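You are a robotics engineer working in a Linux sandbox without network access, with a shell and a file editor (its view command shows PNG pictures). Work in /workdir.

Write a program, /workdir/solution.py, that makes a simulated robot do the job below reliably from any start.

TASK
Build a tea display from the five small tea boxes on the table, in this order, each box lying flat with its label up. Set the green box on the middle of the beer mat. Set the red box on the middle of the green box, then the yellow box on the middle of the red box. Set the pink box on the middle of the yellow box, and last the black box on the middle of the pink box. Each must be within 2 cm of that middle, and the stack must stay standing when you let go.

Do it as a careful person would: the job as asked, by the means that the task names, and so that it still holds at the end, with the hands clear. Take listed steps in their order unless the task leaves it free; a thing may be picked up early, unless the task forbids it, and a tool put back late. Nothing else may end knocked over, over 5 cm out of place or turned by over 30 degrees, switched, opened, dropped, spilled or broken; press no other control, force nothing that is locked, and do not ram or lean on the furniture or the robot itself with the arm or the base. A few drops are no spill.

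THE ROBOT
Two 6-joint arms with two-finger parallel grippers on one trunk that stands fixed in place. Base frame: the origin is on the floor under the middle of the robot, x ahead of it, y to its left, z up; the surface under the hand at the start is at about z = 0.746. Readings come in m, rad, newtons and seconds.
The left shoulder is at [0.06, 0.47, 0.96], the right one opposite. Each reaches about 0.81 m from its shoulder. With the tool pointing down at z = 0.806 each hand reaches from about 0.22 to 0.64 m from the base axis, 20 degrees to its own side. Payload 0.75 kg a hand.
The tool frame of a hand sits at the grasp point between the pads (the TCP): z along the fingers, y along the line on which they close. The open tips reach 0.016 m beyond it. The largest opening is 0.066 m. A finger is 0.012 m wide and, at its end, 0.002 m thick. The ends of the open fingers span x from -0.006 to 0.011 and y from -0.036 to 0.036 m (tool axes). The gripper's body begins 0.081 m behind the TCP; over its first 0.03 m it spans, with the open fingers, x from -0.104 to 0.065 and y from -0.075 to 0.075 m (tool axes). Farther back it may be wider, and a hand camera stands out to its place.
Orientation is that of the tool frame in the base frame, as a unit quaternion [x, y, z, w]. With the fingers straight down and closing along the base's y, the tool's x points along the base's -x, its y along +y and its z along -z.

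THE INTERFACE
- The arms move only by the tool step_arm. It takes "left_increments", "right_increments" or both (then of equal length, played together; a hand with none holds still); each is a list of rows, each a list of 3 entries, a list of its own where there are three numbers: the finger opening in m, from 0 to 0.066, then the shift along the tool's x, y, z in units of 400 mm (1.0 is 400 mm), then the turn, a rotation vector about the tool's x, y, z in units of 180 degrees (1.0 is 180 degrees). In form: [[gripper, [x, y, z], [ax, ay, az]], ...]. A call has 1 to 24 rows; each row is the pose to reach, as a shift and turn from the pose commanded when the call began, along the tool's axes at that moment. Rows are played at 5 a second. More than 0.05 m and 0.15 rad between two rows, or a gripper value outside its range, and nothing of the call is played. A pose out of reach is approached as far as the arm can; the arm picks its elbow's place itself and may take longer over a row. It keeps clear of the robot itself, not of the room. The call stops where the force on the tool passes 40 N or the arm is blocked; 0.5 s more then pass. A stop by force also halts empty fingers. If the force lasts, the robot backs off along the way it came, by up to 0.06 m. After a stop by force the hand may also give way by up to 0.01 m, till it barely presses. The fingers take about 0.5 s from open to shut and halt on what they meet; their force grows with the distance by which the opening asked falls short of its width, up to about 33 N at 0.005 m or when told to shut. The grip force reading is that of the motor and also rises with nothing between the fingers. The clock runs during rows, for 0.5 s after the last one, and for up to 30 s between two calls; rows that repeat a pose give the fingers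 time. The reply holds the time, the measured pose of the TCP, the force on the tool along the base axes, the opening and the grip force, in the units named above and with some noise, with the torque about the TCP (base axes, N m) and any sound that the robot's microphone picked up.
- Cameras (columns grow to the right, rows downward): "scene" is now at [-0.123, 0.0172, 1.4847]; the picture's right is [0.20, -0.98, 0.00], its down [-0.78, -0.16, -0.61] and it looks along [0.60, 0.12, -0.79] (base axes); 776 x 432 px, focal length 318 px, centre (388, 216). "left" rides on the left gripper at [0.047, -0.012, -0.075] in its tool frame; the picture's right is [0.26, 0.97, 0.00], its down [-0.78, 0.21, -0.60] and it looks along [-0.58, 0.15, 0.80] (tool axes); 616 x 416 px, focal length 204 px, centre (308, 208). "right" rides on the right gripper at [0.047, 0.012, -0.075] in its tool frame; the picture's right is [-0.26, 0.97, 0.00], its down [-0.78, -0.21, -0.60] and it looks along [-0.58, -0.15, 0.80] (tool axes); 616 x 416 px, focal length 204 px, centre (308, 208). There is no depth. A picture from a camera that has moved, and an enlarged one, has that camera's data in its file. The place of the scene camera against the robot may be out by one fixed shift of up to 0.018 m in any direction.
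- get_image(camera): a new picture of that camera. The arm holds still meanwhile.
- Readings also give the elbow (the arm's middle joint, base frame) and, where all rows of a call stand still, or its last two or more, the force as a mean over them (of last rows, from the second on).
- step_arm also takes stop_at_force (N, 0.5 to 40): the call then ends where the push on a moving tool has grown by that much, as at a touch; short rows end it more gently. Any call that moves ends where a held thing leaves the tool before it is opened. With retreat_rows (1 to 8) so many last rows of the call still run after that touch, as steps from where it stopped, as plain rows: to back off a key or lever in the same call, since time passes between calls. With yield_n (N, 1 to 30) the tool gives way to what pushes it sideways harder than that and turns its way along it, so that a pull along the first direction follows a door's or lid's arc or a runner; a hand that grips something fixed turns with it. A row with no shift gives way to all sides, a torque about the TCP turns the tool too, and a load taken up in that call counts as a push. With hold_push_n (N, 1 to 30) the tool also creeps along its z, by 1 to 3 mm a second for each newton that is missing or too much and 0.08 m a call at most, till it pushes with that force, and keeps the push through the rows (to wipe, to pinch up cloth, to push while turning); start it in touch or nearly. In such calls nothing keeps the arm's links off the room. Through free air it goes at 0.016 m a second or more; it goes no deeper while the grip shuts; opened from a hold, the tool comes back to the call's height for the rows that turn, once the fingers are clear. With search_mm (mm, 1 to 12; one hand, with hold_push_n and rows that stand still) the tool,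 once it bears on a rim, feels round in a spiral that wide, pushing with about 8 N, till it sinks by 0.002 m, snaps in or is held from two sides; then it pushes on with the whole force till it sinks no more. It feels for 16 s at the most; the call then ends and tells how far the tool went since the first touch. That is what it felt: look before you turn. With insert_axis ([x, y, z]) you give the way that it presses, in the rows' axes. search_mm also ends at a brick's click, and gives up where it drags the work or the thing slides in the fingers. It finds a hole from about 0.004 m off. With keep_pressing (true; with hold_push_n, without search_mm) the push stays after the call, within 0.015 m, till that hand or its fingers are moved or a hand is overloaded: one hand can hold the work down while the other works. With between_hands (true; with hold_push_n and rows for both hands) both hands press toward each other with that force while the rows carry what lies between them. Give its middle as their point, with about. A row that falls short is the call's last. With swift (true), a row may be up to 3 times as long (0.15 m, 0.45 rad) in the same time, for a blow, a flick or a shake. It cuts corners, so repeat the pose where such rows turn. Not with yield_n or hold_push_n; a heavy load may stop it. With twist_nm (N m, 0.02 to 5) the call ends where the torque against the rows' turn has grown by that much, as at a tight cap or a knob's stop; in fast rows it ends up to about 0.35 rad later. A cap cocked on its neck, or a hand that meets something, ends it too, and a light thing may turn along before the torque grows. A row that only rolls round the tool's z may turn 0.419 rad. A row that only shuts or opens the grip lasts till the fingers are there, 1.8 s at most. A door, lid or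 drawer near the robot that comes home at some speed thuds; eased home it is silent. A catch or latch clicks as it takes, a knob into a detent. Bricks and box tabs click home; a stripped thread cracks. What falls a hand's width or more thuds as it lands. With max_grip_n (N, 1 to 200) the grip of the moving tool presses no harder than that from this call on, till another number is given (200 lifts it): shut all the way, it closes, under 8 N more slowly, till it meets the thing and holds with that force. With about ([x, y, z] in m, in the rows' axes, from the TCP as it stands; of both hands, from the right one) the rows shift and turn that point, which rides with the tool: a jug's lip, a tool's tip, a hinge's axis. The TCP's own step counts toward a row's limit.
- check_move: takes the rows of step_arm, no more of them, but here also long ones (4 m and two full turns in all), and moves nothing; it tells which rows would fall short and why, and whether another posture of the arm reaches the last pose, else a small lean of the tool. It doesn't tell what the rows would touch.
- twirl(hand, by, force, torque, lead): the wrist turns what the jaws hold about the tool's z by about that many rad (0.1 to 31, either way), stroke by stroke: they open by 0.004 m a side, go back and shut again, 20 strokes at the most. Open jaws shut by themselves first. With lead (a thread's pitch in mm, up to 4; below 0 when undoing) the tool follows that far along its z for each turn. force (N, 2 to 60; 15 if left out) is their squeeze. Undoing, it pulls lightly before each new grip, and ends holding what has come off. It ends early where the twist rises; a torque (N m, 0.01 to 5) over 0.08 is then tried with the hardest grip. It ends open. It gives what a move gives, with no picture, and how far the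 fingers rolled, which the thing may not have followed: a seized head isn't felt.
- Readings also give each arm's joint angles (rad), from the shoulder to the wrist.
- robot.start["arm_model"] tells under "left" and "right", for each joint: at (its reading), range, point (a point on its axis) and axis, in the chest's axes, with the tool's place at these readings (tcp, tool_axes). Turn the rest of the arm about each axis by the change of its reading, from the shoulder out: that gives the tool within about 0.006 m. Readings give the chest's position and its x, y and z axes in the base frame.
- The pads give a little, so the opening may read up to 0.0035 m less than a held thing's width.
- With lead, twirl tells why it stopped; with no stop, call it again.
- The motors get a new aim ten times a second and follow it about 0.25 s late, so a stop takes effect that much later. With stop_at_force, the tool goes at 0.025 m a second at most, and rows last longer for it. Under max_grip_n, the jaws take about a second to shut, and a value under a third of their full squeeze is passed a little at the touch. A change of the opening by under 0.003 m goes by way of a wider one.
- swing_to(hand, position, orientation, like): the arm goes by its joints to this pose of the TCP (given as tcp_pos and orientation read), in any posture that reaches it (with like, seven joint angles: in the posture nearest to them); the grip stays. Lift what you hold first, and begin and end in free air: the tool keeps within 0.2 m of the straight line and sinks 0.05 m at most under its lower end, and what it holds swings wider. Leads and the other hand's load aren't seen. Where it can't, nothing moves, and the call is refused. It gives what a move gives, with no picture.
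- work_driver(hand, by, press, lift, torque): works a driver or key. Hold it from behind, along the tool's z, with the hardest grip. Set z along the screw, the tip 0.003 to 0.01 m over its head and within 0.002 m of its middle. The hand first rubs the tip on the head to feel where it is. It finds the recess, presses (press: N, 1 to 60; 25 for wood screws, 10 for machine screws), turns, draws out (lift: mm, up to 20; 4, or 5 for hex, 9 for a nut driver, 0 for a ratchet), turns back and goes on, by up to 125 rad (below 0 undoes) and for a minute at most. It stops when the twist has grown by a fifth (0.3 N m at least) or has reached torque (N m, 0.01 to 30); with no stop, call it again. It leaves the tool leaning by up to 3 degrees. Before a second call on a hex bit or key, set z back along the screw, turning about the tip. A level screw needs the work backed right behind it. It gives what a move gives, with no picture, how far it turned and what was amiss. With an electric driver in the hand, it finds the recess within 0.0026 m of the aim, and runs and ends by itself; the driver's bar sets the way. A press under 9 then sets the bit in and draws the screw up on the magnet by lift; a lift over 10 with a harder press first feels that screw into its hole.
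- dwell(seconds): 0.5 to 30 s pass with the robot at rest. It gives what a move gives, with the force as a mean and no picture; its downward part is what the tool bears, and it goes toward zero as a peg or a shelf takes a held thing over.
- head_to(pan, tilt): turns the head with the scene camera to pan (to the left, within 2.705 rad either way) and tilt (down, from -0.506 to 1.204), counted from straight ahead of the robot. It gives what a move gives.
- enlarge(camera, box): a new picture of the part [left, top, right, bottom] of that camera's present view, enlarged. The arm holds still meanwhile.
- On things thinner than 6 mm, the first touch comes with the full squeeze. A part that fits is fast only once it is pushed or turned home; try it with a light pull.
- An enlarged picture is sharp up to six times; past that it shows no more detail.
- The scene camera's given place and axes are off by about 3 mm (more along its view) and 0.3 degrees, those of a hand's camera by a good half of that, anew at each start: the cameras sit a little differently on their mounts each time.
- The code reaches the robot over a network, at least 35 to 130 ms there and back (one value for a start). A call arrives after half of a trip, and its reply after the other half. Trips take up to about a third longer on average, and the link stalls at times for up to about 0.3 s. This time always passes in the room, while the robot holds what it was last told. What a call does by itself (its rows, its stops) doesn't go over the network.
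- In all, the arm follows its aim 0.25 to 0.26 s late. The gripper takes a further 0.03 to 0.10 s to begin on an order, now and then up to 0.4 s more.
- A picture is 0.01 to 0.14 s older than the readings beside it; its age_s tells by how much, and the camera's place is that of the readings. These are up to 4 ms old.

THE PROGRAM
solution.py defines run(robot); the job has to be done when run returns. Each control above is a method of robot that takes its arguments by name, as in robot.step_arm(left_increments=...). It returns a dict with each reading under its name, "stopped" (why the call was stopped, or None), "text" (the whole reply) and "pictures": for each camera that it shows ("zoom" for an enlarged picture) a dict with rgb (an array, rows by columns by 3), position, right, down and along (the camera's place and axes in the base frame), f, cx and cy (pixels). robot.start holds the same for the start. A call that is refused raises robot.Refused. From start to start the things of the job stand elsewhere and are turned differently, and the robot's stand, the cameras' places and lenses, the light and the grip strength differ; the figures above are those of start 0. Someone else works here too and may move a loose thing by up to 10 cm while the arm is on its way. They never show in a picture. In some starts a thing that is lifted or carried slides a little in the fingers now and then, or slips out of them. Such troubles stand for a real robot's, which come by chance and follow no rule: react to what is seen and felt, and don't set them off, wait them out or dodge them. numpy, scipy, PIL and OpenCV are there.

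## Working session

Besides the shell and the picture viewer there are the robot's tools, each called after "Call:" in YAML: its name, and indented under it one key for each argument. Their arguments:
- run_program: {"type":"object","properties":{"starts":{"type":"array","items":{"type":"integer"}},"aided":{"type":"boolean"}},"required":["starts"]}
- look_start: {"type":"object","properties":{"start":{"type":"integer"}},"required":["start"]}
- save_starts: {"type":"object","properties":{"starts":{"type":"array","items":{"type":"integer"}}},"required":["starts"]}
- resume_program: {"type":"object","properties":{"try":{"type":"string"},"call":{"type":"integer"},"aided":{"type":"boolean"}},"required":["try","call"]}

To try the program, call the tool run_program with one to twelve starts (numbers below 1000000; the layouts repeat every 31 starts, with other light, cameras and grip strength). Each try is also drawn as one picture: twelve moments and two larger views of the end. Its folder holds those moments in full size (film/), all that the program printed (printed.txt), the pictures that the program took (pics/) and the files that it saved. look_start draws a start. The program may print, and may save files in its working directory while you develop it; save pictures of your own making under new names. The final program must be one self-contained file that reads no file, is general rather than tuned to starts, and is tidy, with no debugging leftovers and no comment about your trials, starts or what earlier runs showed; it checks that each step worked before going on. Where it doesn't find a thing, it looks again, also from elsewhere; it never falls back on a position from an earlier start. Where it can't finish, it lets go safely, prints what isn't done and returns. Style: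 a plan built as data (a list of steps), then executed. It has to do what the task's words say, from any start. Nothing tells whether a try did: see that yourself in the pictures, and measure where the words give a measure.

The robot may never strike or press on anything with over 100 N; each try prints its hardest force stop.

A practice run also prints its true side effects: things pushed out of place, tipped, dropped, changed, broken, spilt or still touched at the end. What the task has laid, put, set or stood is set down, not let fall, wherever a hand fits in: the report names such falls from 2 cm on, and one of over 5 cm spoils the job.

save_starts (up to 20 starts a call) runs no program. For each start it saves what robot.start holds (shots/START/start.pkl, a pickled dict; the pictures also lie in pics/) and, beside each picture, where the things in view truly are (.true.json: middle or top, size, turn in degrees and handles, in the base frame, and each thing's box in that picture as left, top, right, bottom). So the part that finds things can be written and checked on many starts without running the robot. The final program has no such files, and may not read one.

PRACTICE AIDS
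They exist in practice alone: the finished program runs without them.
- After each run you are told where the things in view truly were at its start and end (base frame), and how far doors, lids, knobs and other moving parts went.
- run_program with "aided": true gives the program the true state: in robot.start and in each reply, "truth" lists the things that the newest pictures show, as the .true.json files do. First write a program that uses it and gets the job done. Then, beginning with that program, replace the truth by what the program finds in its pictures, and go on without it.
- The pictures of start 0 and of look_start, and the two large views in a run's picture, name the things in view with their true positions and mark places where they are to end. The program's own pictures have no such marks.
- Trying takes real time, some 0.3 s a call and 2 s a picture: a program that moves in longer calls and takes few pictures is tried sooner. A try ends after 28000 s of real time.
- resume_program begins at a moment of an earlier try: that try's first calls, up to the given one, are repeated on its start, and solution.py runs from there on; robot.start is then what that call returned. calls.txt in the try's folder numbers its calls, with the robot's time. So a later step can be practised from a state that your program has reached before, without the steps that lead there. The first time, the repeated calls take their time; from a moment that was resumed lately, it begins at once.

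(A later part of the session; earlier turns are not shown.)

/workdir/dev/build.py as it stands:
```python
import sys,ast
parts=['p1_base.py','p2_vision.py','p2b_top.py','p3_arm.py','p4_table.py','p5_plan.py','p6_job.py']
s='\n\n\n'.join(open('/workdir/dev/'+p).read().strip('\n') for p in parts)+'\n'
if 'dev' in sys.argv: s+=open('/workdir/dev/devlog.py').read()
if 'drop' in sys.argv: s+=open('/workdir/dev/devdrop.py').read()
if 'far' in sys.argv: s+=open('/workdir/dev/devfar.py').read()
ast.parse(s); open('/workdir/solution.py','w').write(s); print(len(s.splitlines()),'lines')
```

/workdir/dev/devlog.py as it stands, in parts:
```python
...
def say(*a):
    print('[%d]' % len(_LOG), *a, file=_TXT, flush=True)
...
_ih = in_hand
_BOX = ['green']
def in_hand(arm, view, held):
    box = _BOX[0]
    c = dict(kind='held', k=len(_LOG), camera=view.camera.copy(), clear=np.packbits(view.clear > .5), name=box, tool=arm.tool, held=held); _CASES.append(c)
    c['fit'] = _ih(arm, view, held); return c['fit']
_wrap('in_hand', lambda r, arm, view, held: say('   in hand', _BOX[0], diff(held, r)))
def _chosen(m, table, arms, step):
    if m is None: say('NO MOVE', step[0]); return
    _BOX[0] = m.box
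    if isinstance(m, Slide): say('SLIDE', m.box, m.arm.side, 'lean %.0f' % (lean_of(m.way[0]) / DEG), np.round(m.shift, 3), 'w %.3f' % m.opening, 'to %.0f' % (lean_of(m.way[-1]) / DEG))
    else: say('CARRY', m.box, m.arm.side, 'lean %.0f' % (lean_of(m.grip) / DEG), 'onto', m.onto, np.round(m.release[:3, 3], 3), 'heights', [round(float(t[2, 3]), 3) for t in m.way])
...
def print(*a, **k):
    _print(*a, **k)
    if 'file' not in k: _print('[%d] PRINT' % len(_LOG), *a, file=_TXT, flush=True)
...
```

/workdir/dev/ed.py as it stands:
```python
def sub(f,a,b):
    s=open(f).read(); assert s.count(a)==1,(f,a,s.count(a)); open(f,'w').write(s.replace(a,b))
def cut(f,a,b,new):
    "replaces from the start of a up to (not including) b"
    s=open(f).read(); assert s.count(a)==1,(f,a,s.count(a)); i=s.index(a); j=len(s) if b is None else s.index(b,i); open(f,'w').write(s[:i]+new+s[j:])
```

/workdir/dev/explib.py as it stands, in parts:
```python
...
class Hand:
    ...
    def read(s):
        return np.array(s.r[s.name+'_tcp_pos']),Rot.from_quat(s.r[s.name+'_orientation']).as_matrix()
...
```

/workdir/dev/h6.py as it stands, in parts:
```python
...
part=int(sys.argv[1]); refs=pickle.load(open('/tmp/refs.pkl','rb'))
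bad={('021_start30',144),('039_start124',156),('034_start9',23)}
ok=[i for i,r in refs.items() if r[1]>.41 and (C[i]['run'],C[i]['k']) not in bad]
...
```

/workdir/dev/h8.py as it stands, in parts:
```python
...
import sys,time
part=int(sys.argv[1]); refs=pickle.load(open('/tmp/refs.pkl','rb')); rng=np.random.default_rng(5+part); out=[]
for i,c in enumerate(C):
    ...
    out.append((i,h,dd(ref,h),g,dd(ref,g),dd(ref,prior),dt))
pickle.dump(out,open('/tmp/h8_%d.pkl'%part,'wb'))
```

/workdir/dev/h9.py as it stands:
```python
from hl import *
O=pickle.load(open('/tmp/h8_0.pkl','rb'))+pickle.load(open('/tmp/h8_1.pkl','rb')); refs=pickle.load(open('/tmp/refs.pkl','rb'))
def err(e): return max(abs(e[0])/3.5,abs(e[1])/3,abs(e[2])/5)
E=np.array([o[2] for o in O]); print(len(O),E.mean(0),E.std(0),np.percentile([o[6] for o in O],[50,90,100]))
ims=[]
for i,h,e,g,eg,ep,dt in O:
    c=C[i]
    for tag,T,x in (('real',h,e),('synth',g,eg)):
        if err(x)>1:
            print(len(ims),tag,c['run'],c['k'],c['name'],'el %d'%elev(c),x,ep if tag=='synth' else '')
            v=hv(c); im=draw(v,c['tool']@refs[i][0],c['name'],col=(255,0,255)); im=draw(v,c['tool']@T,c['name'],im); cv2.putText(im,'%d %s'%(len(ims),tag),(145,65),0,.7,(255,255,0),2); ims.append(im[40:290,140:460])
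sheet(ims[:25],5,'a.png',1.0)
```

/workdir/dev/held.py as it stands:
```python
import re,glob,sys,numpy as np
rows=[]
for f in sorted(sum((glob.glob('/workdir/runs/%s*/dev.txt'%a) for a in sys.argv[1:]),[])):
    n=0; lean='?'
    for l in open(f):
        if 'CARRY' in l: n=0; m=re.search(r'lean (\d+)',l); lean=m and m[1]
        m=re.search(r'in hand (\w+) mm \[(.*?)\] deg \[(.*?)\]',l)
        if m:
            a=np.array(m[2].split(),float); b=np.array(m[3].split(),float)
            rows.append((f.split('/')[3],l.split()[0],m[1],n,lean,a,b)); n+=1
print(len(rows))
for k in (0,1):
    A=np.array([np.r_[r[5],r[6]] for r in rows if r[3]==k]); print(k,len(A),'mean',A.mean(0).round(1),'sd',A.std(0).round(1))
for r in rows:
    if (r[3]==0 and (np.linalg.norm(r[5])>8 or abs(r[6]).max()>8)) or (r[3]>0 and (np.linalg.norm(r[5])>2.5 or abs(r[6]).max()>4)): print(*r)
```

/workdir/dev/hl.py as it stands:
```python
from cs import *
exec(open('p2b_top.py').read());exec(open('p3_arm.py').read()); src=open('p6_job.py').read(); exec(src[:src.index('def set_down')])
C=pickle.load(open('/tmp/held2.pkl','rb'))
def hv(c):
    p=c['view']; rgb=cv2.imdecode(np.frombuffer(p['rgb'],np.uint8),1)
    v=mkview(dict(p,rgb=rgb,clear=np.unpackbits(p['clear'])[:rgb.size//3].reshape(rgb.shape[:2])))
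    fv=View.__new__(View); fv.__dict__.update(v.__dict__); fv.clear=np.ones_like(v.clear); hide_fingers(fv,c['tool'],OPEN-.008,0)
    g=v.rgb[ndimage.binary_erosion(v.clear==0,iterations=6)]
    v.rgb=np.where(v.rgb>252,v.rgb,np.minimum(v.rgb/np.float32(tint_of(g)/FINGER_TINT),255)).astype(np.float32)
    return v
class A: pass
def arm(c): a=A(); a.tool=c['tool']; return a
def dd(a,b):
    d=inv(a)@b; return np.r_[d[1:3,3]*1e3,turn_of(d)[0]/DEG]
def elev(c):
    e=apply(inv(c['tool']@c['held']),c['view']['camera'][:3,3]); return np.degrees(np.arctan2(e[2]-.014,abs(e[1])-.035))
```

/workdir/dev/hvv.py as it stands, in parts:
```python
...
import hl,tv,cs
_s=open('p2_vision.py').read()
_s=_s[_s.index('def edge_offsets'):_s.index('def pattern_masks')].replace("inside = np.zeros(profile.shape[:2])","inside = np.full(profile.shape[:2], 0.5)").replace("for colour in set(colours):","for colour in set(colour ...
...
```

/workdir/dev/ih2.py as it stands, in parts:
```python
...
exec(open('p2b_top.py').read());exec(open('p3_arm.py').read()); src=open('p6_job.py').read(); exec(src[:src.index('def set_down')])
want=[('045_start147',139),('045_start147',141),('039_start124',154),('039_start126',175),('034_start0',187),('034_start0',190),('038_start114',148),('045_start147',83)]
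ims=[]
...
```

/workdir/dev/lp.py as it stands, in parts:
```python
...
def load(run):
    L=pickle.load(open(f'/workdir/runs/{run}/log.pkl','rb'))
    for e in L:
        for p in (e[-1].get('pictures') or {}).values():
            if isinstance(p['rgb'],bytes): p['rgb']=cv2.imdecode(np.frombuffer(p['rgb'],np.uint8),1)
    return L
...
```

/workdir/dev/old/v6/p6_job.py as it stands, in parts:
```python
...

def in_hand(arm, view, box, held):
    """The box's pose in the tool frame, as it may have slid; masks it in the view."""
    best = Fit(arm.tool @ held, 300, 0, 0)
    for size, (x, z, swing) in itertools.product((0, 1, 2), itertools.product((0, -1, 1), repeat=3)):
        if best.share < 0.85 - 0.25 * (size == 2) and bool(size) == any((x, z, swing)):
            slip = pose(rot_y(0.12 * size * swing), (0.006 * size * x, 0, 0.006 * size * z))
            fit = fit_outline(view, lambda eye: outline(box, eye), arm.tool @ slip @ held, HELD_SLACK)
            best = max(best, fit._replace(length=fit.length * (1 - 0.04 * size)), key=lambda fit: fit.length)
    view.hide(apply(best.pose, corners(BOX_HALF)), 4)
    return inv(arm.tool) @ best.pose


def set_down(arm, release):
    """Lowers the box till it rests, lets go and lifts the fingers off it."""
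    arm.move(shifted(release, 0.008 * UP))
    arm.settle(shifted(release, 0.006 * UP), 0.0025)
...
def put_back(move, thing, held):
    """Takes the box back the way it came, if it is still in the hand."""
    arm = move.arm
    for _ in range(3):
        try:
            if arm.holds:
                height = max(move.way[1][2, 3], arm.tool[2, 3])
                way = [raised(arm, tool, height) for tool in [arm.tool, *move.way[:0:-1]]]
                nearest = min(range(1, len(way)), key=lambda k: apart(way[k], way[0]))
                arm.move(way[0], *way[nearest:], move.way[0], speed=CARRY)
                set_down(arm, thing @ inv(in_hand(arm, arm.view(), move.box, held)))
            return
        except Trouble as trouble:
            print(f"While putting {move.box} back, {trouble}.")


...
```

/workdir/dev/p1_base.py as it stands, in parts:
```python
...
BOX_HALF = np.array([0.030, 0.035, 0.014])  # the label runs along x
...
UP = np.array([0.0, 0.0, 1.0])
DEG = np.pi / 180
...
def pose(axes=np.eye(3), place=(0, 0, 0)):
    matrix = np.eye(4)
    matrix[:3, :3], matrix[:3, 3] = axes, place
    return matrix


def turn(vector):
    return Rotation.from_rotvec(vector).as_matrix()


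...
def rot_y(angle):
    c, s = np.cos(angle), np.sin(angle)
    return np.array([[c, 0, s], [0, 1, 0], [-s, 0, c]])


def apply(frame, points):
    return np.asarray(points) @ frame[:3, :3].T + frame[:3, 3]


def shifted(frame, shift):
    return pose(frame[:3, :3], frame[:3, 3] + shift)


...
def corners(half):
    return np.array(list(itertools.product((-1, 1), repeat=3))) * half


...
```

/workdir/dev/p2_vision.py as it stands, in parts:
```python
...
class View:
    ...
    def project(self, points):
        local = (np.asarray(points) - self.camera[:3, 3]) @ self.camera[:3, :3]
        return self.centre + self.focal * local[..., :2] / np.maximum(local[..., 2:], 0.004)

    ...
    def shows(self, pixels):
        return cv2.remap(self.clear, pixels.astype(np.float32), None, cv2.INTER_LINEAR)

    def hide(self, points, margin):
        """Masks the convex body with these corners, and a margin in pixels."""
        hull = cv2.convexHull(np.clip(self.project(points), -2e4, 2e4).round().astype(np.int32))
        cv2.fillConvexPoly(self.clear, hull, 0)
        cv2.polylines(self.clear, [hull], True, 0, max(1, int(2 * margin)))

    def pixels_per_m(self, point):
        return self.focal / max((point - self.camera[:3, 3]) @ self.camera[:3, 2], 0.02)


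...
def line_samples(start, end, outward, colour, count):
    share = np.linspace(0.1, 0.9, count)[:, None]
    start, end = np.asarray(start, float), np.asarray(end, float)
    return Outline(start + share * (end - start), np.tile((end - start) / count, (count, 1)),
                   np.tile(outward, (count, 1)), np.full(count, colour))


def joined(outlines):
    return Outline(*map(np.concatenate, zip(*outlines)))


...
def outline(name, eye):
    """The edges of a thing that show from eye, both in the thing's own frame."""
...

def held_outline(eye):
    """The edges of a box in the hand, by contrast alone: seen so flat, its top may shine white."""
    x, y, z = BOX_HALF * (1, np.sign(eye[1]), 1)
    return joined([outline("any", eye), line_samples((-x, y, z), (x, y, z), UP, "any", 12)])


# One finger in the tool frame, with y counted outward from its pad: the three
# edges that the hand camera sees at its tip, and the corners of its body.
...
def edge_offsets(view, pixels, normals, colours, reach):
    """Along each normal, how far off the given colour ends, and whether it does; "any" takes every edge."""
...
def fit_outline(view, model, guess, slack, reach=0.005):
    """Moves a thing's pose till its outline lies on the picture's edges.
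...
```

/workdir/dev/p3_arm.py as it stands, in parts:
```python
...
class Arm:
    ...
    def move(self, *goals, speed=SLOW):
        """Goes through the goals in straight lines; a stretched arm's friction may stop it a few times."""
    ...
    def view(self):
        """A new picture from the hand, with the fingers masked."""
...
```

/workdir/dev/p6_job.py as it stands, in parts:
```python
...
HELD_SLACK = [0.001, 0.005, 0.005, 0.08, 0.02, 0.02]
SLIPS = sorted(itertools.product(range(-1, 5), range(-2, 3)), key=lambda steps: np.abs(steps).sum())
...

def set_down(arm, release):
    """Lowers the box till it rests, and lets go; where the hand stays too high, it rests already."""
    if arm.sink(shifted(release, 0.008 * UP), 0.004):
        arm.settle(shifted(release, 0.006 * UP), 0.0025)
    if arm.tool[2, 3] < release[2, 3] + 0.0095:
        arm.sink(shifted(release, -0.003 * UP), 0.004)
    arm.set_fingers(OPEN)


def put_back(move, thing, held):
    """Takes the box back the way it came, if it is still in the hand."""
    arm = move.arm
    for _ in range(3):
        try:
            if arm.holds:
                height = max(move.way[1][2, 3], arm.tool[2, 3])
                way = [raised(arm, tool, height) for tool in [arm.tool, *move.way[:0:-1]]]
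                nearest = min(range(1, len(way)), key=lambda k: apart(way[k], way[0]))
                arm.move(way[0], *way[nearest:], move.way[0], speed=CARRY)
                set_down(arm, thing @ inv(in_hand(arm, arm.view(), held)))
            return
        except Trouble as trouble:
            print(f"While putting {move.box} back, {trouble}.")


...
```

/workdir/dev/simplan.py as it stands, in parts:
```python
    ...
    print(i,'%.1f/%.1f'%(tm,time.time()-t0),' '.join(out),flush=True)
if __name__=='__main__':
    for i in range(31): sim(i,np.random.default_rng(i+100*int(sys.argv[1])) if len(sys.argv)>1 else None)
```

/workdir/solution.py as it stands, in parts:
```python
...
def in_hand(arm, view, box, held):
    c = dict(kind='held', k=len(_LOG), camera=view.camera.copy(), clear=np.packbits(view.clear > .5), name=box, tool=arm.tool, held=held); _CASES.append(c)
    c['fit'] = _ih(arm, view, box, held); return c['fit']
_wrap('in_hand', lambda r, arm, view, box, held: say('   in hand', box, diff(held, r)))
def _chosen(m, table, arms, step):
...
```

View /workdir/dev/a.png

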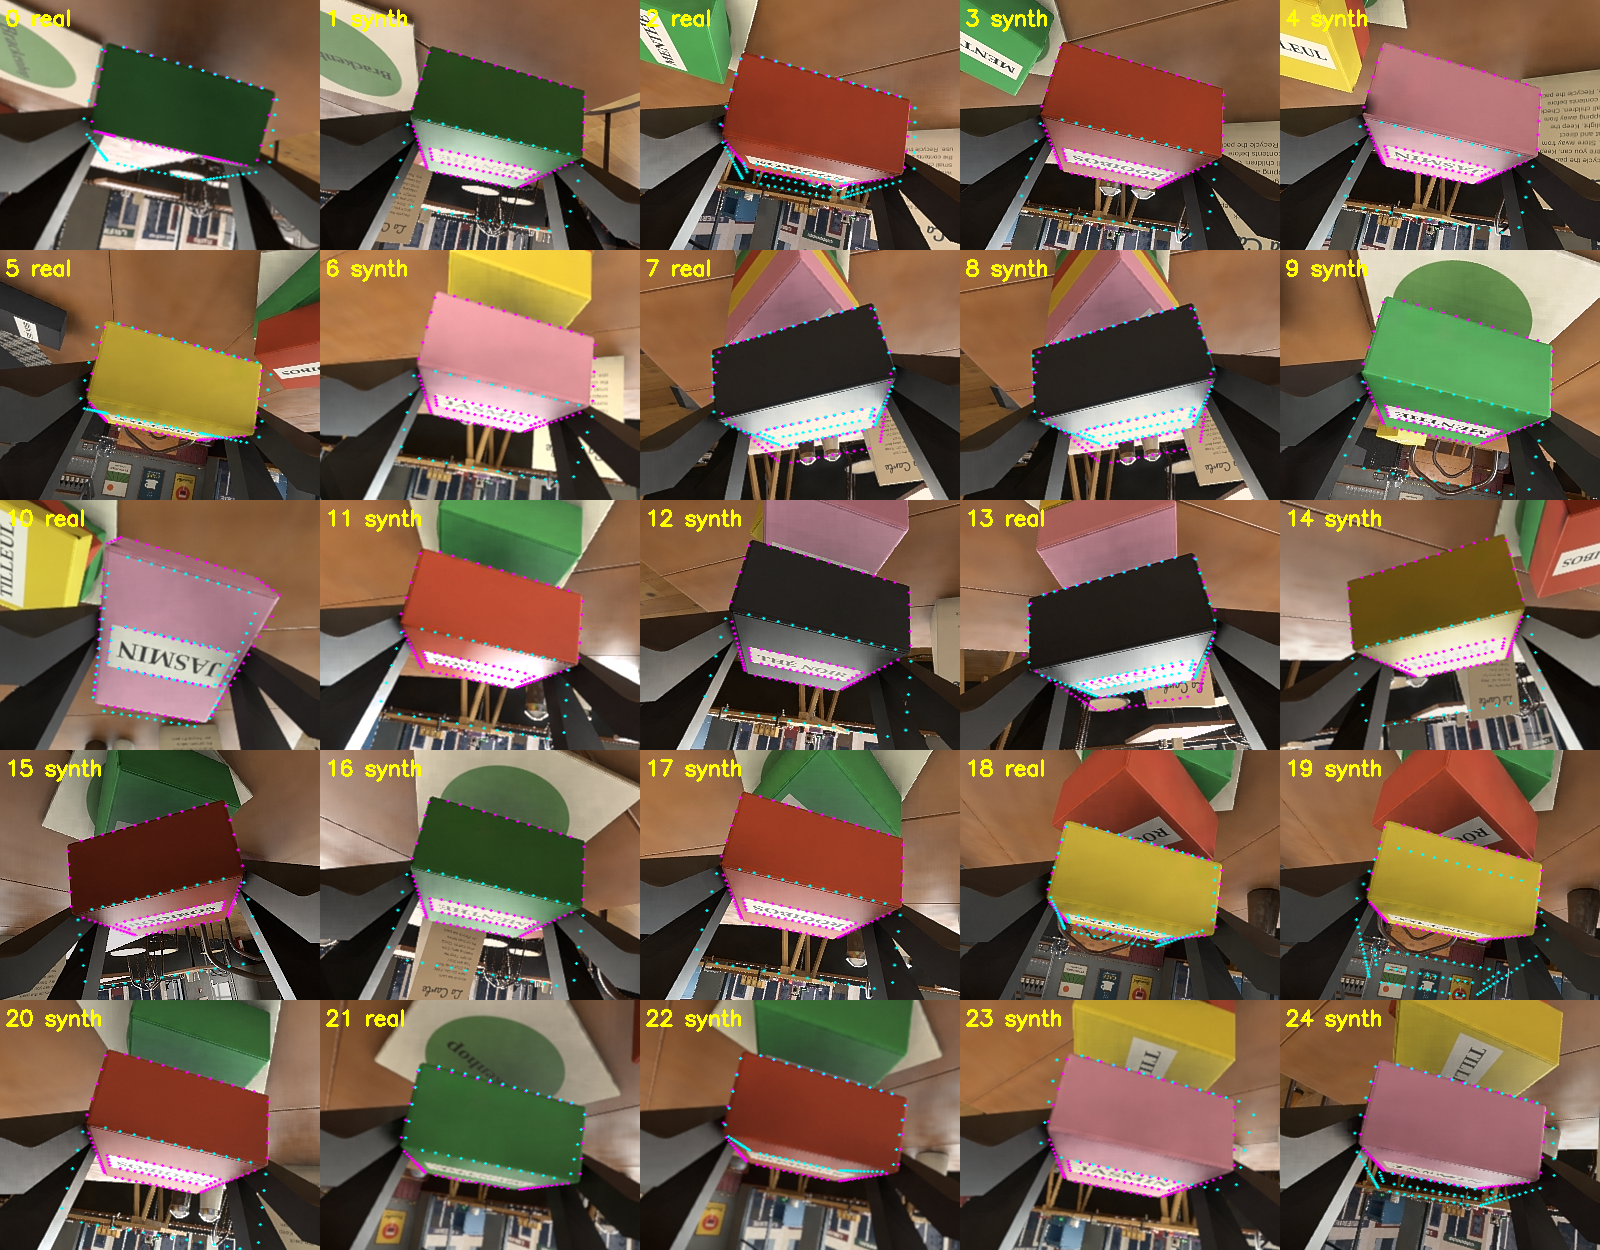

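```bash
cd /workdir/dev; cat > h10.py <<'E'
from hl import *
import sys
def cre(e,col='any'):
    x,y,z=BOX_HALF*(1,np.sign(e[1]),1); return line_samples((-x,y,z),(x,y,z),UP,col,12)
def m_old(n,e): return outline(n,e)
def m_all(n,e): return joined([outline('any',e),cre(e)])
def m_top(n,e):
    o=joined([outline(n,e),cre(e)]); return o._replace(colour=np.where(o.points[:,2]>.0139,'any',o.colour))
M=dict(old=m_old,top=m_top,all=m_all)
def rate(view,shape_of,frame):
    shape = shape_of(apply(inv(frame), view.camera[:3, 3]))
    pixels = view.project(apply(frame, shape.points))
    pieces = view.project(apply(frame, shape.points + shape.along / 20)) - pixels
    outward = view.project(apply(frame, shape.points + 1e-4 * shape.outward)) - pixels
    lengths = norm(pieces, axis=1) + 1e-9
    normals = pieces[:, ::-1] * (1, -1) / lengths[:, None]
    normals[(normals * outward).sum(axis=1) < 0] *= -1
    visible = view.shows(pixels[None])[0] > 0.99
    offsets, found = edge_offsets(view, pixels, normals, shape.colour, 2)
    close=found&visible&(abs(offsets)<max(1.2,.0005*view.pixels_per_m(frame[:3,3])))
    return lengths[close].sum()/(lengths[visible].sum()+1e-9),20*lengths[close].sum()
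if __name__=='__main__':
  part=int(sys.argv[1]); refs=pickle.load(open('/tmp/refs.pkl','rb'))
  O={o[0]:o for p in (0,1) for o in pickle.load(open('/tmp/h8_%d.pkl'%p,'rb'))}
  out=[]; rng=np.random.default_rng(part)
  for i,c in enumerate(C):
    if i%2!=part or i not in O: continue
    ref=O[i][1] if (c['run'],c['k']) in {('021_start30',144),('039_start124',156),('045_start147',141)} else refs[i][0]
    v=hv(c); n=c['name']; T=c['tool']
    priors=[('real',c['held'] if c['k']!=141 or c['run']!='045_start147' else ref)]
    if rng.random()<.22:
        e=rng.normal(0,1,3)*(.0013,.0015,1*DEG)
        priors.append(('synth',pose(rot_y(rng.normal(0,5)*DEG))@ref@pose(turn((e[2],0,0)),(0,e[0],e[1]+rng.uniform(.003,.011)))))
    for tag,prior in priors:
        res={}
        for k,m in M.items():
            res[k]=[]
            for d,s in SLIPS:
                f=fit_outline(v,lambda e:m(n,e),T@pose(rot_y(.12*s))@prior@pose(place=(0,0,-.005*d)),HELD_SLACK)
                res[k].append([d,s,f.share,f.length,f.visible,*dd(T@ref,f.pose),*dd(T@prior,f.pose),*[x for m2 in M.values() for x in rate(v,lambda e:m2(n,e),f.pose)]])
                if f.share>.9: break
        out.append(dict(i=i,tag=tag,res={k:np.array(r) for k,r in res.items()},prior=dd(ref,prior),name=n,run=c['run'],k=c['k'],el=elev(c),old=dd(ref,c['fit'])))
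  pickle.dump(out,open('/tmp/h10_%d.pkl'%part,'wb'))
E
export OMP_NUM_THREADS=1 OPENBLAS_NUM_THREADS=1; time (python3 h10.py 0 & python3 h10.py 1; wait)
```

```text
real	7m16.174s
user	13m20.259s
sys	0m1.280s
```

```bash
cd /workdir/dev; cat > h11.py <<'E'
import pickle,numpy as np,sys
np.set_printoptions(suppress=True,precision=1)
O=pickle.load(open('/tmp/h10_0.pkl','rb'))+pickle.load(open('/tmp/h10_1.pkl','rb'))
def err(e): return max(abs(e[0])/3.5,abs(e[1])/3,abs(e[2])/5)
real=np.array([o['tag']=='real' for o in O])
def rep(name,E,show=False):
    X=np.array([err(e) for e in E])
    print('%-34s real>1: %d >2: %d of %d | synth>1: %d >2: %d of %d'%(name,(X[real]>1).sum(),(X[real]>2).sum(),real.sum(),(X[~real]>1).sum(),(X[~real]>2).sum(),(~real).sum()))
    if show:
        for o,e,x in zip(O,E,X):
            if x>1: print('    ',o['tag'],o['run'],o['k'],o['name'],'el %d'%o['el'],e,'prior',o['prior'])
def pick(o,models,score,enough,pen):
    best=(-1,None)
    rows=sorted(((abs(r[0])+abs(r[1]),j,m,r) for m in models for j,r in enumerate(o['res'][m])),key=lambda t:t[1])
    for sz,j,m,r in rows:
        s=score(r)*pen**sz
        if s>best[0]: best=(s,r)
        if r[2]>enough: break
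    return best[1][5:8]
if __name__=='__main__':
  rep('as run',[o['old'] for o in O])
  S=dict(both=lambda r:r[2]*r[3],share2=lambda r:r[2]**2*r[3],x=lambda r:r[11]*r[12]+r[15]*r[16],xs=lambda r:(r[11]+r[15])**2*r[16])
  for models in (['old'],['top'],['all'],['old','all'],['old','top']):
    for k,s in S.items():
        for enough,pen in ((.85,.96),(.9,.96),(.9,.9)):
            rep('%s %s %.2f %.2f'%('+'.join(models),k,enough,pen),[pick(o,models,s,enough,pen) for o in O])
E
python3 h11.py
```

```text
as run                             real>1: 15 >2: 6 of 828 | synth>1: 4 >2: 1 of 186
old both 0.85 0.96                 real>1: 16 >2: 5 of 828 | synth>1: 4 >2: 3 of 186
old both 0.90 0.96                 real>1: 16 >2: 5 of 828 | synth>1: 4 >2: 3 of 186
old both 0.90 0.90                 real>1: 13 >2: 5 of 828 | synth>1: 4 >2: 3 of 186
old share2 0.85 0.96               real>1: 19 >2: 5 of 828 | synth>1: 4 >2: 3 of 186
old share2 0.90 0.96               real>1: 19 >2: 5 of 828 | synth>1: 4 >2: 3 of 186
old share2 0.90 0.90               real>1: 16 >2: 5 of 828 | synth>1: 4 >2: 3 of 186
old x 0.85 0.96                    real>1: 4 >2: 2 of 828 | synth>1: 0 >2: 0 of 186
old x 0.90 0.96                    real>1: 3 >2: 2 of 828 | synth>1: 0 >2: 0 of 186
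old x 0.90 0.90                    real>1: 2 >2: 1 of 828 | synth>1: 0 >2: 0 of 186
old xs 0.85 0.96                   real>1: 4 >2: 2 of 828 | synth>1: 0 >2: 0 of 186
old xs 0.90 0.96                   real>1: 4 >2: 2 of 828 | synth>1: 0 >2: 0 of 186
old xs 0.90 0.90                   real>1: 4 >2: 2 of 828 | synth>1: 0 >2: 0 of 186
top both 0.85 0.96                 real>1: 6 >2: 2 of 828 | synth>1: 2 >2: 1 of 186
top both 0.90 0.96                 real>1: 7 >2: 3 of 828 | synth>1: 2 >2: 1 of 186
top both 0.90 0.90                 real>1: 4 >2: 2 of 828 | synth>1: 1 >2: 0 of 186
top share2 0.85 0.96               real>1: 7 >2: 3 of 828 | synth>1: 3 >2: 2 of 186
top share2 0.90 0.96               real>1: 8 >2: 4 of 828 | synth>1: 3 >2: 2 of 186
top share2 0.90 0.90               real>1: 5 >2: 4 of 828 | synth>1: 2 >2: 1 of 186
top x 0.85 0.96                    real>1: 1 >2: 1 of 828 | synth>1: 0 >2: 0 of 186
top x 0.90 0.96                    real>1: 1 >2: 1 of 828 | synth>1: 0 >2: 0 of 186
top x 0.90 0.90                    real>1: 1 >2: 1 of 828 | synth>1: 0 >2: 0 of 186
top xs 0.85 0.96                   real>1: 3 >2: 1 of 828 | synth>1: 0 >2: 0 of 186
top xs 0.90 0.96                   real>1: 4 >2: 2 of 828 | synth>1: 0 >2: 0 of 186
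top xs 0.90 0.90                   real>1: 1 >2: 1 of 828 | synth>1: 0 >2: 0 of 186
all both 0.85 0.96                 real>1: 6 >2: 3 of 828 | synth>1: 1 >2: 1 of 186
all both 0.90 0.96                 real>1: 7 >2: 4 of 828 | synth>1: 1 >2: 1 of 186
all both 0.90 0.90                 real>1: 3 >2: 2 of 828 | synth>1: 0 >2: 0 of 186
all share2 0.85 0.96               real>1: 6 >2: 5 of 828 | synth>1: 1 >2: 1 of 186
all share2 0.90 0.96               real>1: 7 >2: 6 of 828 | synth>1: 1 >2: 1 of 186
all share2 0.90 0.90               real>1: 6 >2: 5 of 828 | synth>1: 0 >2: 0 of 186
all x 0.85 0.96                    real>1: 2 >2: 2 of 828 | synth>1: 0 >2: 0 of 186
all x 0.90 0.96                    real>1: 2 >2: 2 of 828 | synth>1: 0 >2: 0 of 186
all x 0.90 0.90                    real>1: 1 >2: 1 of 828 | synth>1: 0 >2: 0 of 186
all xs 0.85 0.96                   real>1: 2 >2: 2 of 828 | synth>1: 0 >2: 0 of 186
all xs 0.90 0.96                   real>1: 3 >2: 3 of 828 | synth>1: 0 >2: 0 of 186
all xs 0.90 0.90                   real>1: 1 >2: 1 of 828 | synth>1: 0 >2: 0 of 186
old+all both 0.85 0.96             real>1: 3 >2: 2 of 828 | synth>1: 1 >2: 0 of 186
old+all both 0.90 0.96             real>1: 3 >2: 3 of 828 | synth>1: 1 >2: 0 of 186
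old+all both 0.90 0.90             real>1: 2 >2: 2 of 828 | synth>1: 1 >2: 0 of 186
old+all share2 0.85 0.96           real>1: 3 >2: 2 of 828 | synth>1: 0 >2: 0 of 186
old+all share2 0.90 0.96           real>1: 3 >2: 3 of 828 | synth>1: 0 >2: 0 of 186
old+all share2 0.90 0.90           real>1: 3 >2: 3 of 828 | synth>1: 0 >2: 0 of 186
old+all x 0.85 0.96                real>1: 3 >2: 2 of 828 | synth>1: 0 >2: 0 of 186
old+all x 0.90 0.96                real>1: 2 >2: 2 of 828 | synth>1: 0 >2: 0 of 186
old+all x 0.90 0.90                real>1: 1 >2: 1 of 828 | synth>1: 0 >2: 0 of 186
old+all xs 0.85 0.96               real>1: 2 >2: 2 of 828 | synth>1: 0 >2: 0 of 186
old+all xs 0.90 0.96               real>1: 3 >2: 3 of 828 | synth>1: 0 >2: 0 of 186
old+all xs 0.90 0.90               real>1: 1 >2: 1 of 828 | synth>1: 0 >2: 0 of 186
old+top both 0.85 0.96             real>1: 2 >2: 0 of 828 | synth>1: 2 >2: 0 of 186
old+top both 0.90 0.96             real>1: 2 >2: 1 of 828 | synth>1: 2 >2: 0 of 186
old+top both 0.90 0.90             real>1: 2 >2: 2 of 828 | synth>1: 2 >2: 0 of 186
old+top share2 0.85 0.96           real>1: 2 >2: 0 of 828 | synth>1: 2 >2: 1 of 186
old+top share2 0.90 0.96           real>1: 2 >2: 1 of 828 | synth>1: 2 >2: 1 of 186
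old+top share2 0.90 0.90           real>1: 2 >2: 2 of 828 | synth>1: 2 >2: 1 of 186
old+top x 0.85 0.96                real>1: 2 >2: 1 of 828 | synth>1: 0 >2: 0 of 186
old+top x 0.90 0.96                real>1: 1 >2: 1 of 828 | synth>1: 0 >2: 0 of 186
old+top x 0.90 0.90                real>1: 1 >2: 1 of 828 | synth>1: 0 >2: 0 of 186
old+top xs 0.85 0.96               real>1: 1 >2: 1 of 828 | synth>1: 0 >2: 0 of 186
old+top xs 0.90 0.96               real>1: 2 >2: 2 of 828 | synth>1: 0 >2: 0 of 186
old+top xs 0.90 0.90               real>1: 1 >2: 1 of 828 | synth>1: 0 >2: 0 of 186
```

```bash
cd /workdir/dev; python3 - <<'E'
from ed import *
cut('p2_vision.py','def held_outline(','# One finger in the tool frame,','''def held_outline(name, eye):
    """The edges of a box in the hand, by colour and by contrast alone, since its top may shine white."""
    x, y, z = BOX_HALF * (1, np.sign(eye[1]), 1)
    return joined([outline(name, eye), outline("any", eye), line_samples((-x, y, z), (x, y, z), UP, "any", 12)])


''')
s=open('p6_job.py').read()
s=s.replace('in_hand(arm, view, held)','in_hand(arm, view, box, held)').replace('in_hand(arm, arm.view(), held)','in_hand(arm, arm.view(), move.box, held)')
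open('p6_job.py','w').write(s)
cut('p6_job.py','def in_hand(','def set_down(','''def in_hand(arm, view, box, held):
    """The box's pose in the tool frame, as it may have sunk and swung; masks it in the view."""
    rated = [(200, arm.tool @ held)]
    for drop, swing in SLIPS:
        guess = arm.tool @ pose(rot_y(0.12 * swing)) @ held @ pose(place=-0.005 * drop * UP)
        fit = fit_outline(view, lambda eye: held_outline(box, eye), guess, HELD_SLACK)
        rated.append((fit.length * fit.share * 0.92 ** (abs(drop) + abs(swing)), fit.pose))
        if fit.share > 0.85:
            break
    _, seen = max(rated, key=first)
    view.hide(apply(seen, corners(BOX_HALF)), 4)
    return inv(arm.tool) @ seen


''')
sub('devlog.py',"_BOX = ['green']\ndef in_hand(arm, view, held):\n    box = _BOX[0]","def in_hand(arm, view, box, held):")
sub('devlog.py',"_ih(arm, view, held)","_ih(arm, view, box, held)")
sub('devlog.py',"lambda r, arm, view, held: say('   in hand', _BOX[0],","lambda r, arm, view, box, held: say('   in hand', box,")
sub('devlog.py',"    _BOX[0] = m.box\n","")
E
cat > h12.py <<'E'
from hl import *
import sys,time
part=int(sys.argv[1]); refs=pickle.load(open('/tmp/refs.pkl','rb')); rng=np.random.default_rng(15+part); out=[]
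O={o[0]:o for p in (0,1) for o in pickle.load(open('/tmp/h8_%d.pkl'%p,'rb'))}
for i,c in enumerate(C):
    if i%2!=part or i not in O: continue
    ref=O[i][1] if (c['run'],c['k']) in {('021_start30',144),('039_start124',156),('045_start147',141)} else refs[i][0]
    t0=time.time(); h=in_hand(arm(c),hv(c),c['name'],c['held']); dt=time.time()-t0
    e=rng.normal(0,1,3)*(.0013,.0015,1*DEG)
    prior=pose(rot_y(rng.normal(0,5)*DEG))@ref@pose(turn((e[2],0,0)),(0,e[0],e[1]+rng.uniform(.003,.012)))
    g=in_hand(arm(c),hv(c),c['name'],prior) if i%4<2 else ref
    out.append((i,h,dd(ref,h),g,dd(ref,g),dd(ref,prior),dt))
pickle.dump(out,open('/tmp/h12_%d.pkl'%part,'wb'))
E
export OMP_NUM_THREADS=1 OPENBLAS_NUM_THREADS=1; time (python3 h12.py 0 & python3 h12.py 1; wait); sed 's/h8_/h12_/g' h9.py > h13.py; python3 h13.py
```

```text
828 [ 0.02  0.14 -0.04] [0.29 0.3  0.46] [0.06 0.72 0.92]
0 synth 032_start89 95 yellow el 14 [ 2.33  3.17 -3.73] [-0.58 10.52 -9.03]
real	2m37.128s
user	4m50.295s
sys	0m4.951s
```

View /workdir/dev/a.png

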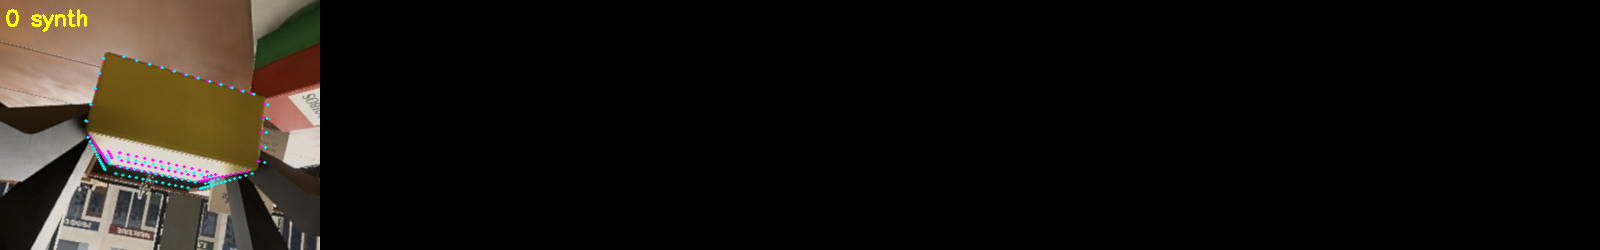

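```bash
cd /workdir/dev; python3 build.py dev; cat sm.sh
```

```text
1472 lines
#!/bin/bash
# short summary of runs
for r in "$@"; do echo "== $r"; grep -E "SLIDE|CARRY|PRINT|STOPPED|NO MOVE|missing \[.+\] |Trace|Error|LOOK|TIP" /workdir/runs/$r/dev.txt | sed 's/ heights.*//; s/\(missing \[[^]]*\]\).*/\1/' | grep -v "missing \[\]" | cut -c1-140; done
```

Call:
run_program:
  starts: [147,124,126,30,23,135]

```text
start 147: the program ran to its end; ended at 242 s after 133 calls; force stops 0; side effects: none; picture: runs/046_start147/film.png
truly, at the start (base frame, m): mint packet middle [0.694, -0.282, 0.76], turned 86.0 degrees; beer mat middle [0.6, -0.038, 0.747], turned -155.0 degrees; rooibos packet middle [0.557, 0.095, 0.76], turned -26.0 degrees; linden packet middle [0.489, -0.318, 0.76], turned 56.0 degrees; jasmine packet middle [0.436, -0.089, 0.76], turned -24.0 degrees; black tea packet middle [0.431, -0.179, 0.76], turned 89.0 degrees; table menu middle [0.82, 0.038, 0.816], turned -90.0 degrees
truly, at the end (base frame, m): mint packet middle [0.595, -0.039, 0.762], turned 125.0 degrees; beer mat middle [0.6, -0.038, 0.747], turned -155.0 degrees; rooibos packet middle [0.596, -0.04, 0.79], turned -54.0 degrees; linden packet middle [0.596, -0.039, 0.818], turned 127.0 degrees; jasmine packet middle [0.594, -0.04, 0.846], turned -53.0 degrees; black tea packet middle [0.593, -0.04, 0.874], turned 128.0 degrees
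The display stands.

start 124: the program ran to its end; ended at 295 s after 171 calls; force stops 0; side effects: none; picture: runs/046_start124/film.png
truly, at the start (base frame, m): mint packet middle [0.621, -0.241, 0.76], turned 29.0 degrees; beer mat middle [0.623, -0.12, 0.747], turned -24.0 degrees; rooibos packet middle [0.499, -0.085, 0.76], turned -122.0 degrees; linden packet middle [0.515, -0.282, 0.76], turned -31.0 degrees; jasmine packet middle [0.52, 0.077, 0.76], turned -130.0 degrees; black tea packet middle [0.402, -0.079, 0.76], turned -164.0 degrees; pepper pot middle [0.79, -0.167, 0.785], turned 90.0 degrees
truly, at the end (base frame, m): mint packet middle [0.624, -0.122, 0.762], turned -59.0 degrees; beer mat middle [0.623, -0.12, 0.747], turned -24.0 degrees; rooibos packet middle [0.626, -0.122, 0.79], turned -60.0 degrees; linden packet middle [0.626, -0.12, 0.818], turned -60.0 degrees; jasmine packet middle [0.625, -0.119, 0.846], turned 120.0 degrees; black tea packet middle [0.626, -0.119, 0.874], turned 120.0 degrees
Trying again, as green is not where it was.
The display stands.

start 126: the program ran to its end; ended at 317 s after 192 calls; force stops 0; side effects: none; picture: runs/046_start126/film.png
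truly, at the start (base frame, m): mint packet middle [0.643, -0.263, 0.76], turned -147.0 degrees; beer mat middle [0.597, -0.052, 0.747], turned 63.0 degrees; rooibos packet middle [0.596, 0.069, 0.76], turned -160.0 degrees; linden packet middle [0.429, -0.169, 0.76], turned -49.0 degrees; jasmine packet middle [0.379, 0.071, 0.76], turned -26.0 degrees; black tea packet middle [0.399, -0.058, 0.76], turned 171.0 degrees
truly, at the end (base frame, m): mint packet middle [0.597, -0.053, 0.762], turned -53.0 degrees; beer mat middle [0.599, -0.051, 0.747], turned 63.0 degrees; rooibos packet middle [0.599, -0.055, 0.79], turned 156.0 degrees; linden packet middle [0.598, -0.056, 0.818], turned -24.0 degrees; jasmine packet middle [0.597, -0.058, 0.846], turned -53.0 degrees; black tea packet middle [0.596, -0.06, 0.874], turned 156.0 degrees
Trying again, as black is not where it was.
The display stands.

start 30: the program ran to its end; ended at 289 s after 157 calls; force stops 0; side effects: none; picture: runs/046_start30/film.png
truly, at the start (base frame, m): mint packet middle [0.503, -0.261, 0.76], turned -11.0 degrees; beer mat middle [0.48, -0.15, 0.747], turned 90.0 degrees; rooibos packet middle [0.578, -0.051, 0.76], turned -166.0 degrees; linden packet middle [0.252, -0.294, 0.76], turned -162.0 degrees; jasmine packet middle [0.391, 0.057, 0.76], turned -175.0 degrees; black tea packet middle [0.391, -0.193, 0.76], turned 21.0 degrees
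truly, at the end (base frame, m): mint packet middle [0.482, -0.149, 0.762], turned -54.0 degrees; beer mat middle [0.481, -0.149, 0.747], turned 90.0 degrees; rooibos packet middle [0.479, -0.148, 0.79], turned 98.0 degrees; linden packet middle [0.479, -0.149, 0.818], turned 98.0 degrees; jasmine packet middle [0.48, -0.149, 0.846], turned 98.0 degrees; black tea packet middle [0.478, -0.149, 0.874], turned -82.0 degrees
Trying again, as green is not where it was.
The display stands.

start 23: the program ran to its end; ended at 231 s after 136 calls; force stops 0; side effects: none; picture: runs/046_start23/film.png
truly, at the start (base frame, m): mint packet middle [0.694, -0.282, 0.76], turned 86.0 degrees; beer mat middle [0.6, -0.038, 0.747], turned -155.0 degrees; rooibos packet middle [0.557, 0.095, 0.76], turned -26.0 degrees; linden packet middle [0.489, -0.318, 0.76], turned 56.0 degrees; jasmine packet middle [0.436, -0.089, 0.76], turned -24.0 degrees; black tea packet middle [0.431, -0.179, 0.76], turned 89.0 degrees
truly, at the end (base frame, m): mint packet middle [0.6, -0.039, 0.762], turned 128.0 degrees; beer mat middle [0.603, -0.037, 0.747], turned -155.0 degrees; rooibos packet middle [0.6, -0.039, 0.79], turned -52.0 degrees; linden packet middle [0.6, -0.039, 0.818], turned 127.0 degrees; jasmine packet middle [0.6, -0.038, 0.846], turned -53.0 degrees; black tea packet middle [0.599, -0.038, 0.874], turned 127.0 degrees
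The display stands.

start 135: the program ran to its end; ended at 275 s after 169 calls; force stops 0; side effects: none; picture: runs/046_start135/film.png
truly, at the start (base frame, m): mint packet middle [0.637, -0.085, 0.76], turned 99.0 degrees; beer mat middle [0.602, 0.081, 0.747], turned 67.0 degrees; rooibos packet middle [0.631, 0.385, 0.76], turned -172.0 degrees; linden packet middle [0.521, -0.047, 0.76], turned 126.0 degrees; jasmine packet middle [0.369, 0.22, 0.76], turned -78.0 degrees; black tea packet middle [0.358, 0.02, 0.76], turned 23.0 degrees
truly, at the end (base frame, m): mint packet middle [0.602, 0.081, 0.762], turned -125.0 degrees; beer mat middle [0.603, 0.08, 0.747], turned 67.0 degrees; rooibos packet middle [0.6, 0.082, 0.79], turned -125.0 degrees; linden packet middle [0.599, 0.08, 0.818], turned -125.0 degrees; jasmine packet middle [0.599, 0.081, 0.846], turned -124.0 degrees; black tea packet middle [0.599, 0.083, 0.874], turned 56.0 degrees
The display stands.
```

```bash
cd /workdir/dev; python3 held.py 046; python3 sd.py 046 | cut -c1-200
cat > devlow.py <<'E'


# ---- throw-away: aim the setting down too low, as after an unseen slip
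_sd = set_down
_LOW = [0.010, 0.016, 0.007, 0.020, 0.013]
def set_down(arm, release):
    low = _LOW[0]; _LOW.append(_LOW.pop(0)); say('LOW by', low)
    _sd(arm, shifted(release, -low * UP))
E
python3 - <<'E'
from ed import *
sub('build.py',"ast.parse(s)","if 'low' in sys.argv: s+=open('/workdir/dev/devlow.py').read()\nast.parse(s)")
E
python3 build.py dev low
```

```text
65
0 35 mean [-0.1 -0.6  0.4 -0.2  0.   0.1] sd [0.3 1.2 1.7 1.1 0.3 0.2]
1 30 mean [-0.  -0.1 -0.4  0.1 -0.   0. ] sd [0.1 0.2 1.2 1.2 0.1 0.2]
046_start124 [50] green 1 30 [ 0.   0.2 -5.5] [-4.5 -0.  -0.3]
046_start147 [22] green 1 37 [-0.1 -0.1 -3.8] [ 3.2  0.2 -0.1]
30 [ 0  0 23  6  1]
[[-3.700e+00 -3.642e+00 -2.500e+00  1.500e-01  1.430e+00  3.578e+00
   4.100e+00]
 [-7.000e-01 -4.000e-03  2.090e+00  3.000e+00  3.600e+00  3.742e+00
   3.800e+00]]
1480 lines
```

Call:
run_program:
  starts: [23,30,9]
  aided: true

```text
start 23: the program ran to its end; ended at 240 s after 142 calls; force stops 0; side effects: none; picture: runs/047_start23/film.png
truly, at the start (base frame, m): mint packet middle [0.694, -0.282, 0.76], turned 86.0 degrees; beer mat middle [0.6, -0.038, 0.747], turned -155.0 degrees; rooibos packet middle [0.557, 0.095, 0.76], turned -26.0 degrees; linden packet middle [0.489, -0.318, 0.76], turned 56.0 degrees; jasmine packet middle [0.436, -0.089, 0.76], turned -24.0 degrees; black tea packet middle [0.431, -0.179, 0.76], turned 89.0 degrees
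truly, at the end (base frame, m): mint packet middle [0.604, -0.036, 0.762], turned 127.0 degrees; beer mat middle [0.605, -0.034, 0.747], turned -155.0 degrees; rooibos packet middle [0.605, -0.036, 0.79], turned -52.0 degrees; linden packet middle [0.606, -0.034, 0.818], turned 127.0 degrees; jasmine packet middle [0.607, -0.032, 0.846], turned -52.0 degrees; black tea packet middle [0.608, -0.033, 0.874], turned 128.0 degrees
The display stands.

start 30: the program ran to its end; ended at 277 s after 151 calls; force stops 0; side effects: none; picture: runs/047_start30/film.png
truly, at the start (base frame, m): mint packet middle [0.503, -0.261, 0.76], turned -11.0 degrees; beer mat middle [0.48, -0.15, 0.747], turned 90.0 degrees; rooibos packet middle [0.578, -0.051, 0.76], turned -166.0 degrees; linden packet middle [0.252, -0.294, 0.76], turned -162.0 degrees; jasmine packet middle [0.391, 0.057, 0.76], turned -175.0 degrees; black tea packet middle [0.391, -0.193, 0.76], turned 21.0 degrees
truly, at the end (base frame, m): mint packet middle [0.483, -0.147, 0.762], turned -53.0 degrees; beer mat middle [0.481, -0.148, 0.747], turned 91.0 degrees; rooibos packet middle [0.483, -0.144, 0.79], turned 100.0 degrees; linden packet middle [0.486, -0.142, 0.818], turned 99.0 degrees; jasmine packet middle [0.487, -0.141, 0.846], turned 99.0 degrees; black tea packet middle [0.487, -0.14, 0.874], turned -82.0 degrees
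The display stands.

start 9: the program ran to its end; ended at 212 s after 134 calls; force stops 0; side effects: none; picture: runs/047_start9/film.png
truly, at the start (base frame, m): mint packet middle [0.591, 0.084, 0.76], turned -91.0 degrees; beer mat middle [0.467, 0.163, 0.747], turned 60.0 degrees; rooibos packet middle [0.613, 0.311, 0.76], turned 154.0 degrees; linden packet middle [0.359, -0.04, 0.76], turned 32.0 degrees; jasmine packet middle [0.428, 0.372, 0.76], turned 86.0 degrees; black tea packet middle [0.256, 0.216, 0.76], turned 51.0 degrees
truly, at the end (base frame, m): mint packet middle [0.465, 0.154, 0.762], turned -99.0 degrees; beer mat middle [0.473, 0.157, 0.747], turned 60.0 degrees; rooibos packet middle [0.463, 0.152, 0.79], turned 81.0 degrees; linden packet middle [0.463, 0.15, 0.818], turned 53.0 degrees; jasmine packet middle [0.464, 0.148, 0.846], turned 52.0 degrees; black tea packet middle [0.466, 0.149, 0.874], turned 52.0 degrees
The display stands.
```

```bash
cd /workdir/dev; python3 sd.py 047 | cut -c1-200; python3 build.py; python3 - <<'E'
s=open('/workdir/solution.py').read()
print(max(map(len,s.splitlines())), [w for w in ('pickle','open(','TRUTH','truth','say(') if w in s])
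E
python3 -m pyflakes ../solution.py 2>&1 | head; mkdir -p old/v7; cp p[1-6]*.py ../solution.py old/v7/; diff old/v6/solution.py ../solution.py
```

```text
15 [15]
1375 lines
120 []
python3.13: No module named pyflakes
249a250,255
> def held_outline(name, eye):
>     """The edges of a box in the hand, by colour and by contrast alone, since its top may shine white."""
>     x, y, z = BOX_HALF * (1, np.sign(eye[1]), 1)
>     return joined([outline(name, eye), outline("any", eye), line_samples((-x, y, z), (x, y, z), UP, "any", 12)])
> 
> 
278c284
<     """Along each normal, how far off the given colour ends, and whether it does."""
---
>     """Along each normal, how far off the given colour ends, and whether it does; "any" takes every edge."""
283,284c289,290
<     inside = np.zeros(profile.shape[:2])
<     for colour in set(colours):
---
>     inside = np.full(profile.shape[:2], 0.5)
>     for colour in set(colours) - {"any"}:
1152a1159
> SLIPS = sorted(itertools.product(range(-1, 5), range(-2, 3)), key=lambda steps: np.abs(steps).sum())
1205,1213c1212,1222
<     """The box's pose in the tool frame, as it may have slid; masks it in the view."""
<     best = Fit(arm.tool @ held, 300, 0, 0)
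<     for size, (x, z, swing) in itertools.product((0, 1, 2), itertools.product((0, -1, 1), repeat=3)):
<         if best.share < 0.85 - 0.25 * (size == 2) and bool(size) == any((x, z, swing)):
<             slip = pose(rot_y(0.12 * size * swing), (0.006 * size * x, 0, 0.006 * size * z))
<             fit = fit_outline(view, lambda eye: outline(box, eye), arm.tool @ slip @ held, HELD_SLACK)
<             best = max(best, fit._replace(length=fit.length * (1 - 0.04 * size)), key=lambda fit: fit.length)
<     view.hide(apply(best.pose, corners(BOX_HALF)), 4)
<     return inv(arm.tool) @ best.pose
---
>     """The box's pose in the tool frame, as it may have sunk and swung; masks it in the view."""
>     rated = [(200, arm.tool @ held)]
>     for drop, swing in SLIPS:
>         guess = arm.tool @ pose(rot_y(0.12 * swing)) @ held @ pose(place=-0.005 * drop * UP)
>         fit = fit_outline(view, lambda eye: held_outline(box, eye), guess, HELD_SLACK)
>         rated.append((fit.length * fit.share * 0.92 ** (abs(drop) + abs(swing)), fit.pose))
>         if fit.share > 0.85:
>             break
>     _, seen = max(rated, key=first)
>     view.hide(apply(seen, corners(BOX_HALF)), 4)
>     return inv(arm.tool) @ seen
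1217,1220c1226,1230
<     """Lowers the box till it rests, lets go and lifts the fingers off it."""
<     arm.move(shifted(release, 0.008 * UP))
<     arm.settle(shifted(release, 0.006 * UP), 0.0025)
<     arm.sink(shifted(release, -0.003 * UP), 0.004)
---
>     """Lowers the box till it rests, and lets go; where the hand stays too high, it rests already."""
>     if arm.sink(shifted(release, 0.008 * UP), 0.004):
>         arm.settle(shifted(release, 0.006 * UP), 0.0025)
>     if arm.tool[2, 3] < release[2, 3] + 0.0095:
>         arm.sink(shifted(release, -0.003 * UP), 0.004)
Traceback (most recent call last):
  File "/workdir/dev/sd.py", line 20, in <module>
    print(np.percentile(D,[0,1,10,50,90,99,100],axis=0).T)
          ~~~~~~~~~~~~~^^^^^^^^^^^^^^^^^^^^^^^^^^^^^^^^
    return _quantile_unchecked(
        a, q, axis, out, overwrite_input, method, keepdims, weights)
    return _ureduce(a,
                    func=_quantile_ureduce_func,
    ...<5 lines>...
                    overwrite_input=overwrite_input,
                    method=method)
    r = func(a, **kwargs)
    result = _quantile(arr,
                       quantiles=q,
    ...<2 lines>...
                       out=out,
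                       weights=wgt)
    slices_having_nans = np.isnan(arr[-1, ...])
                                  ~~~^^^^^^^^^
IndexError: index -1 is out of bounds for axis 0 with size 0
```

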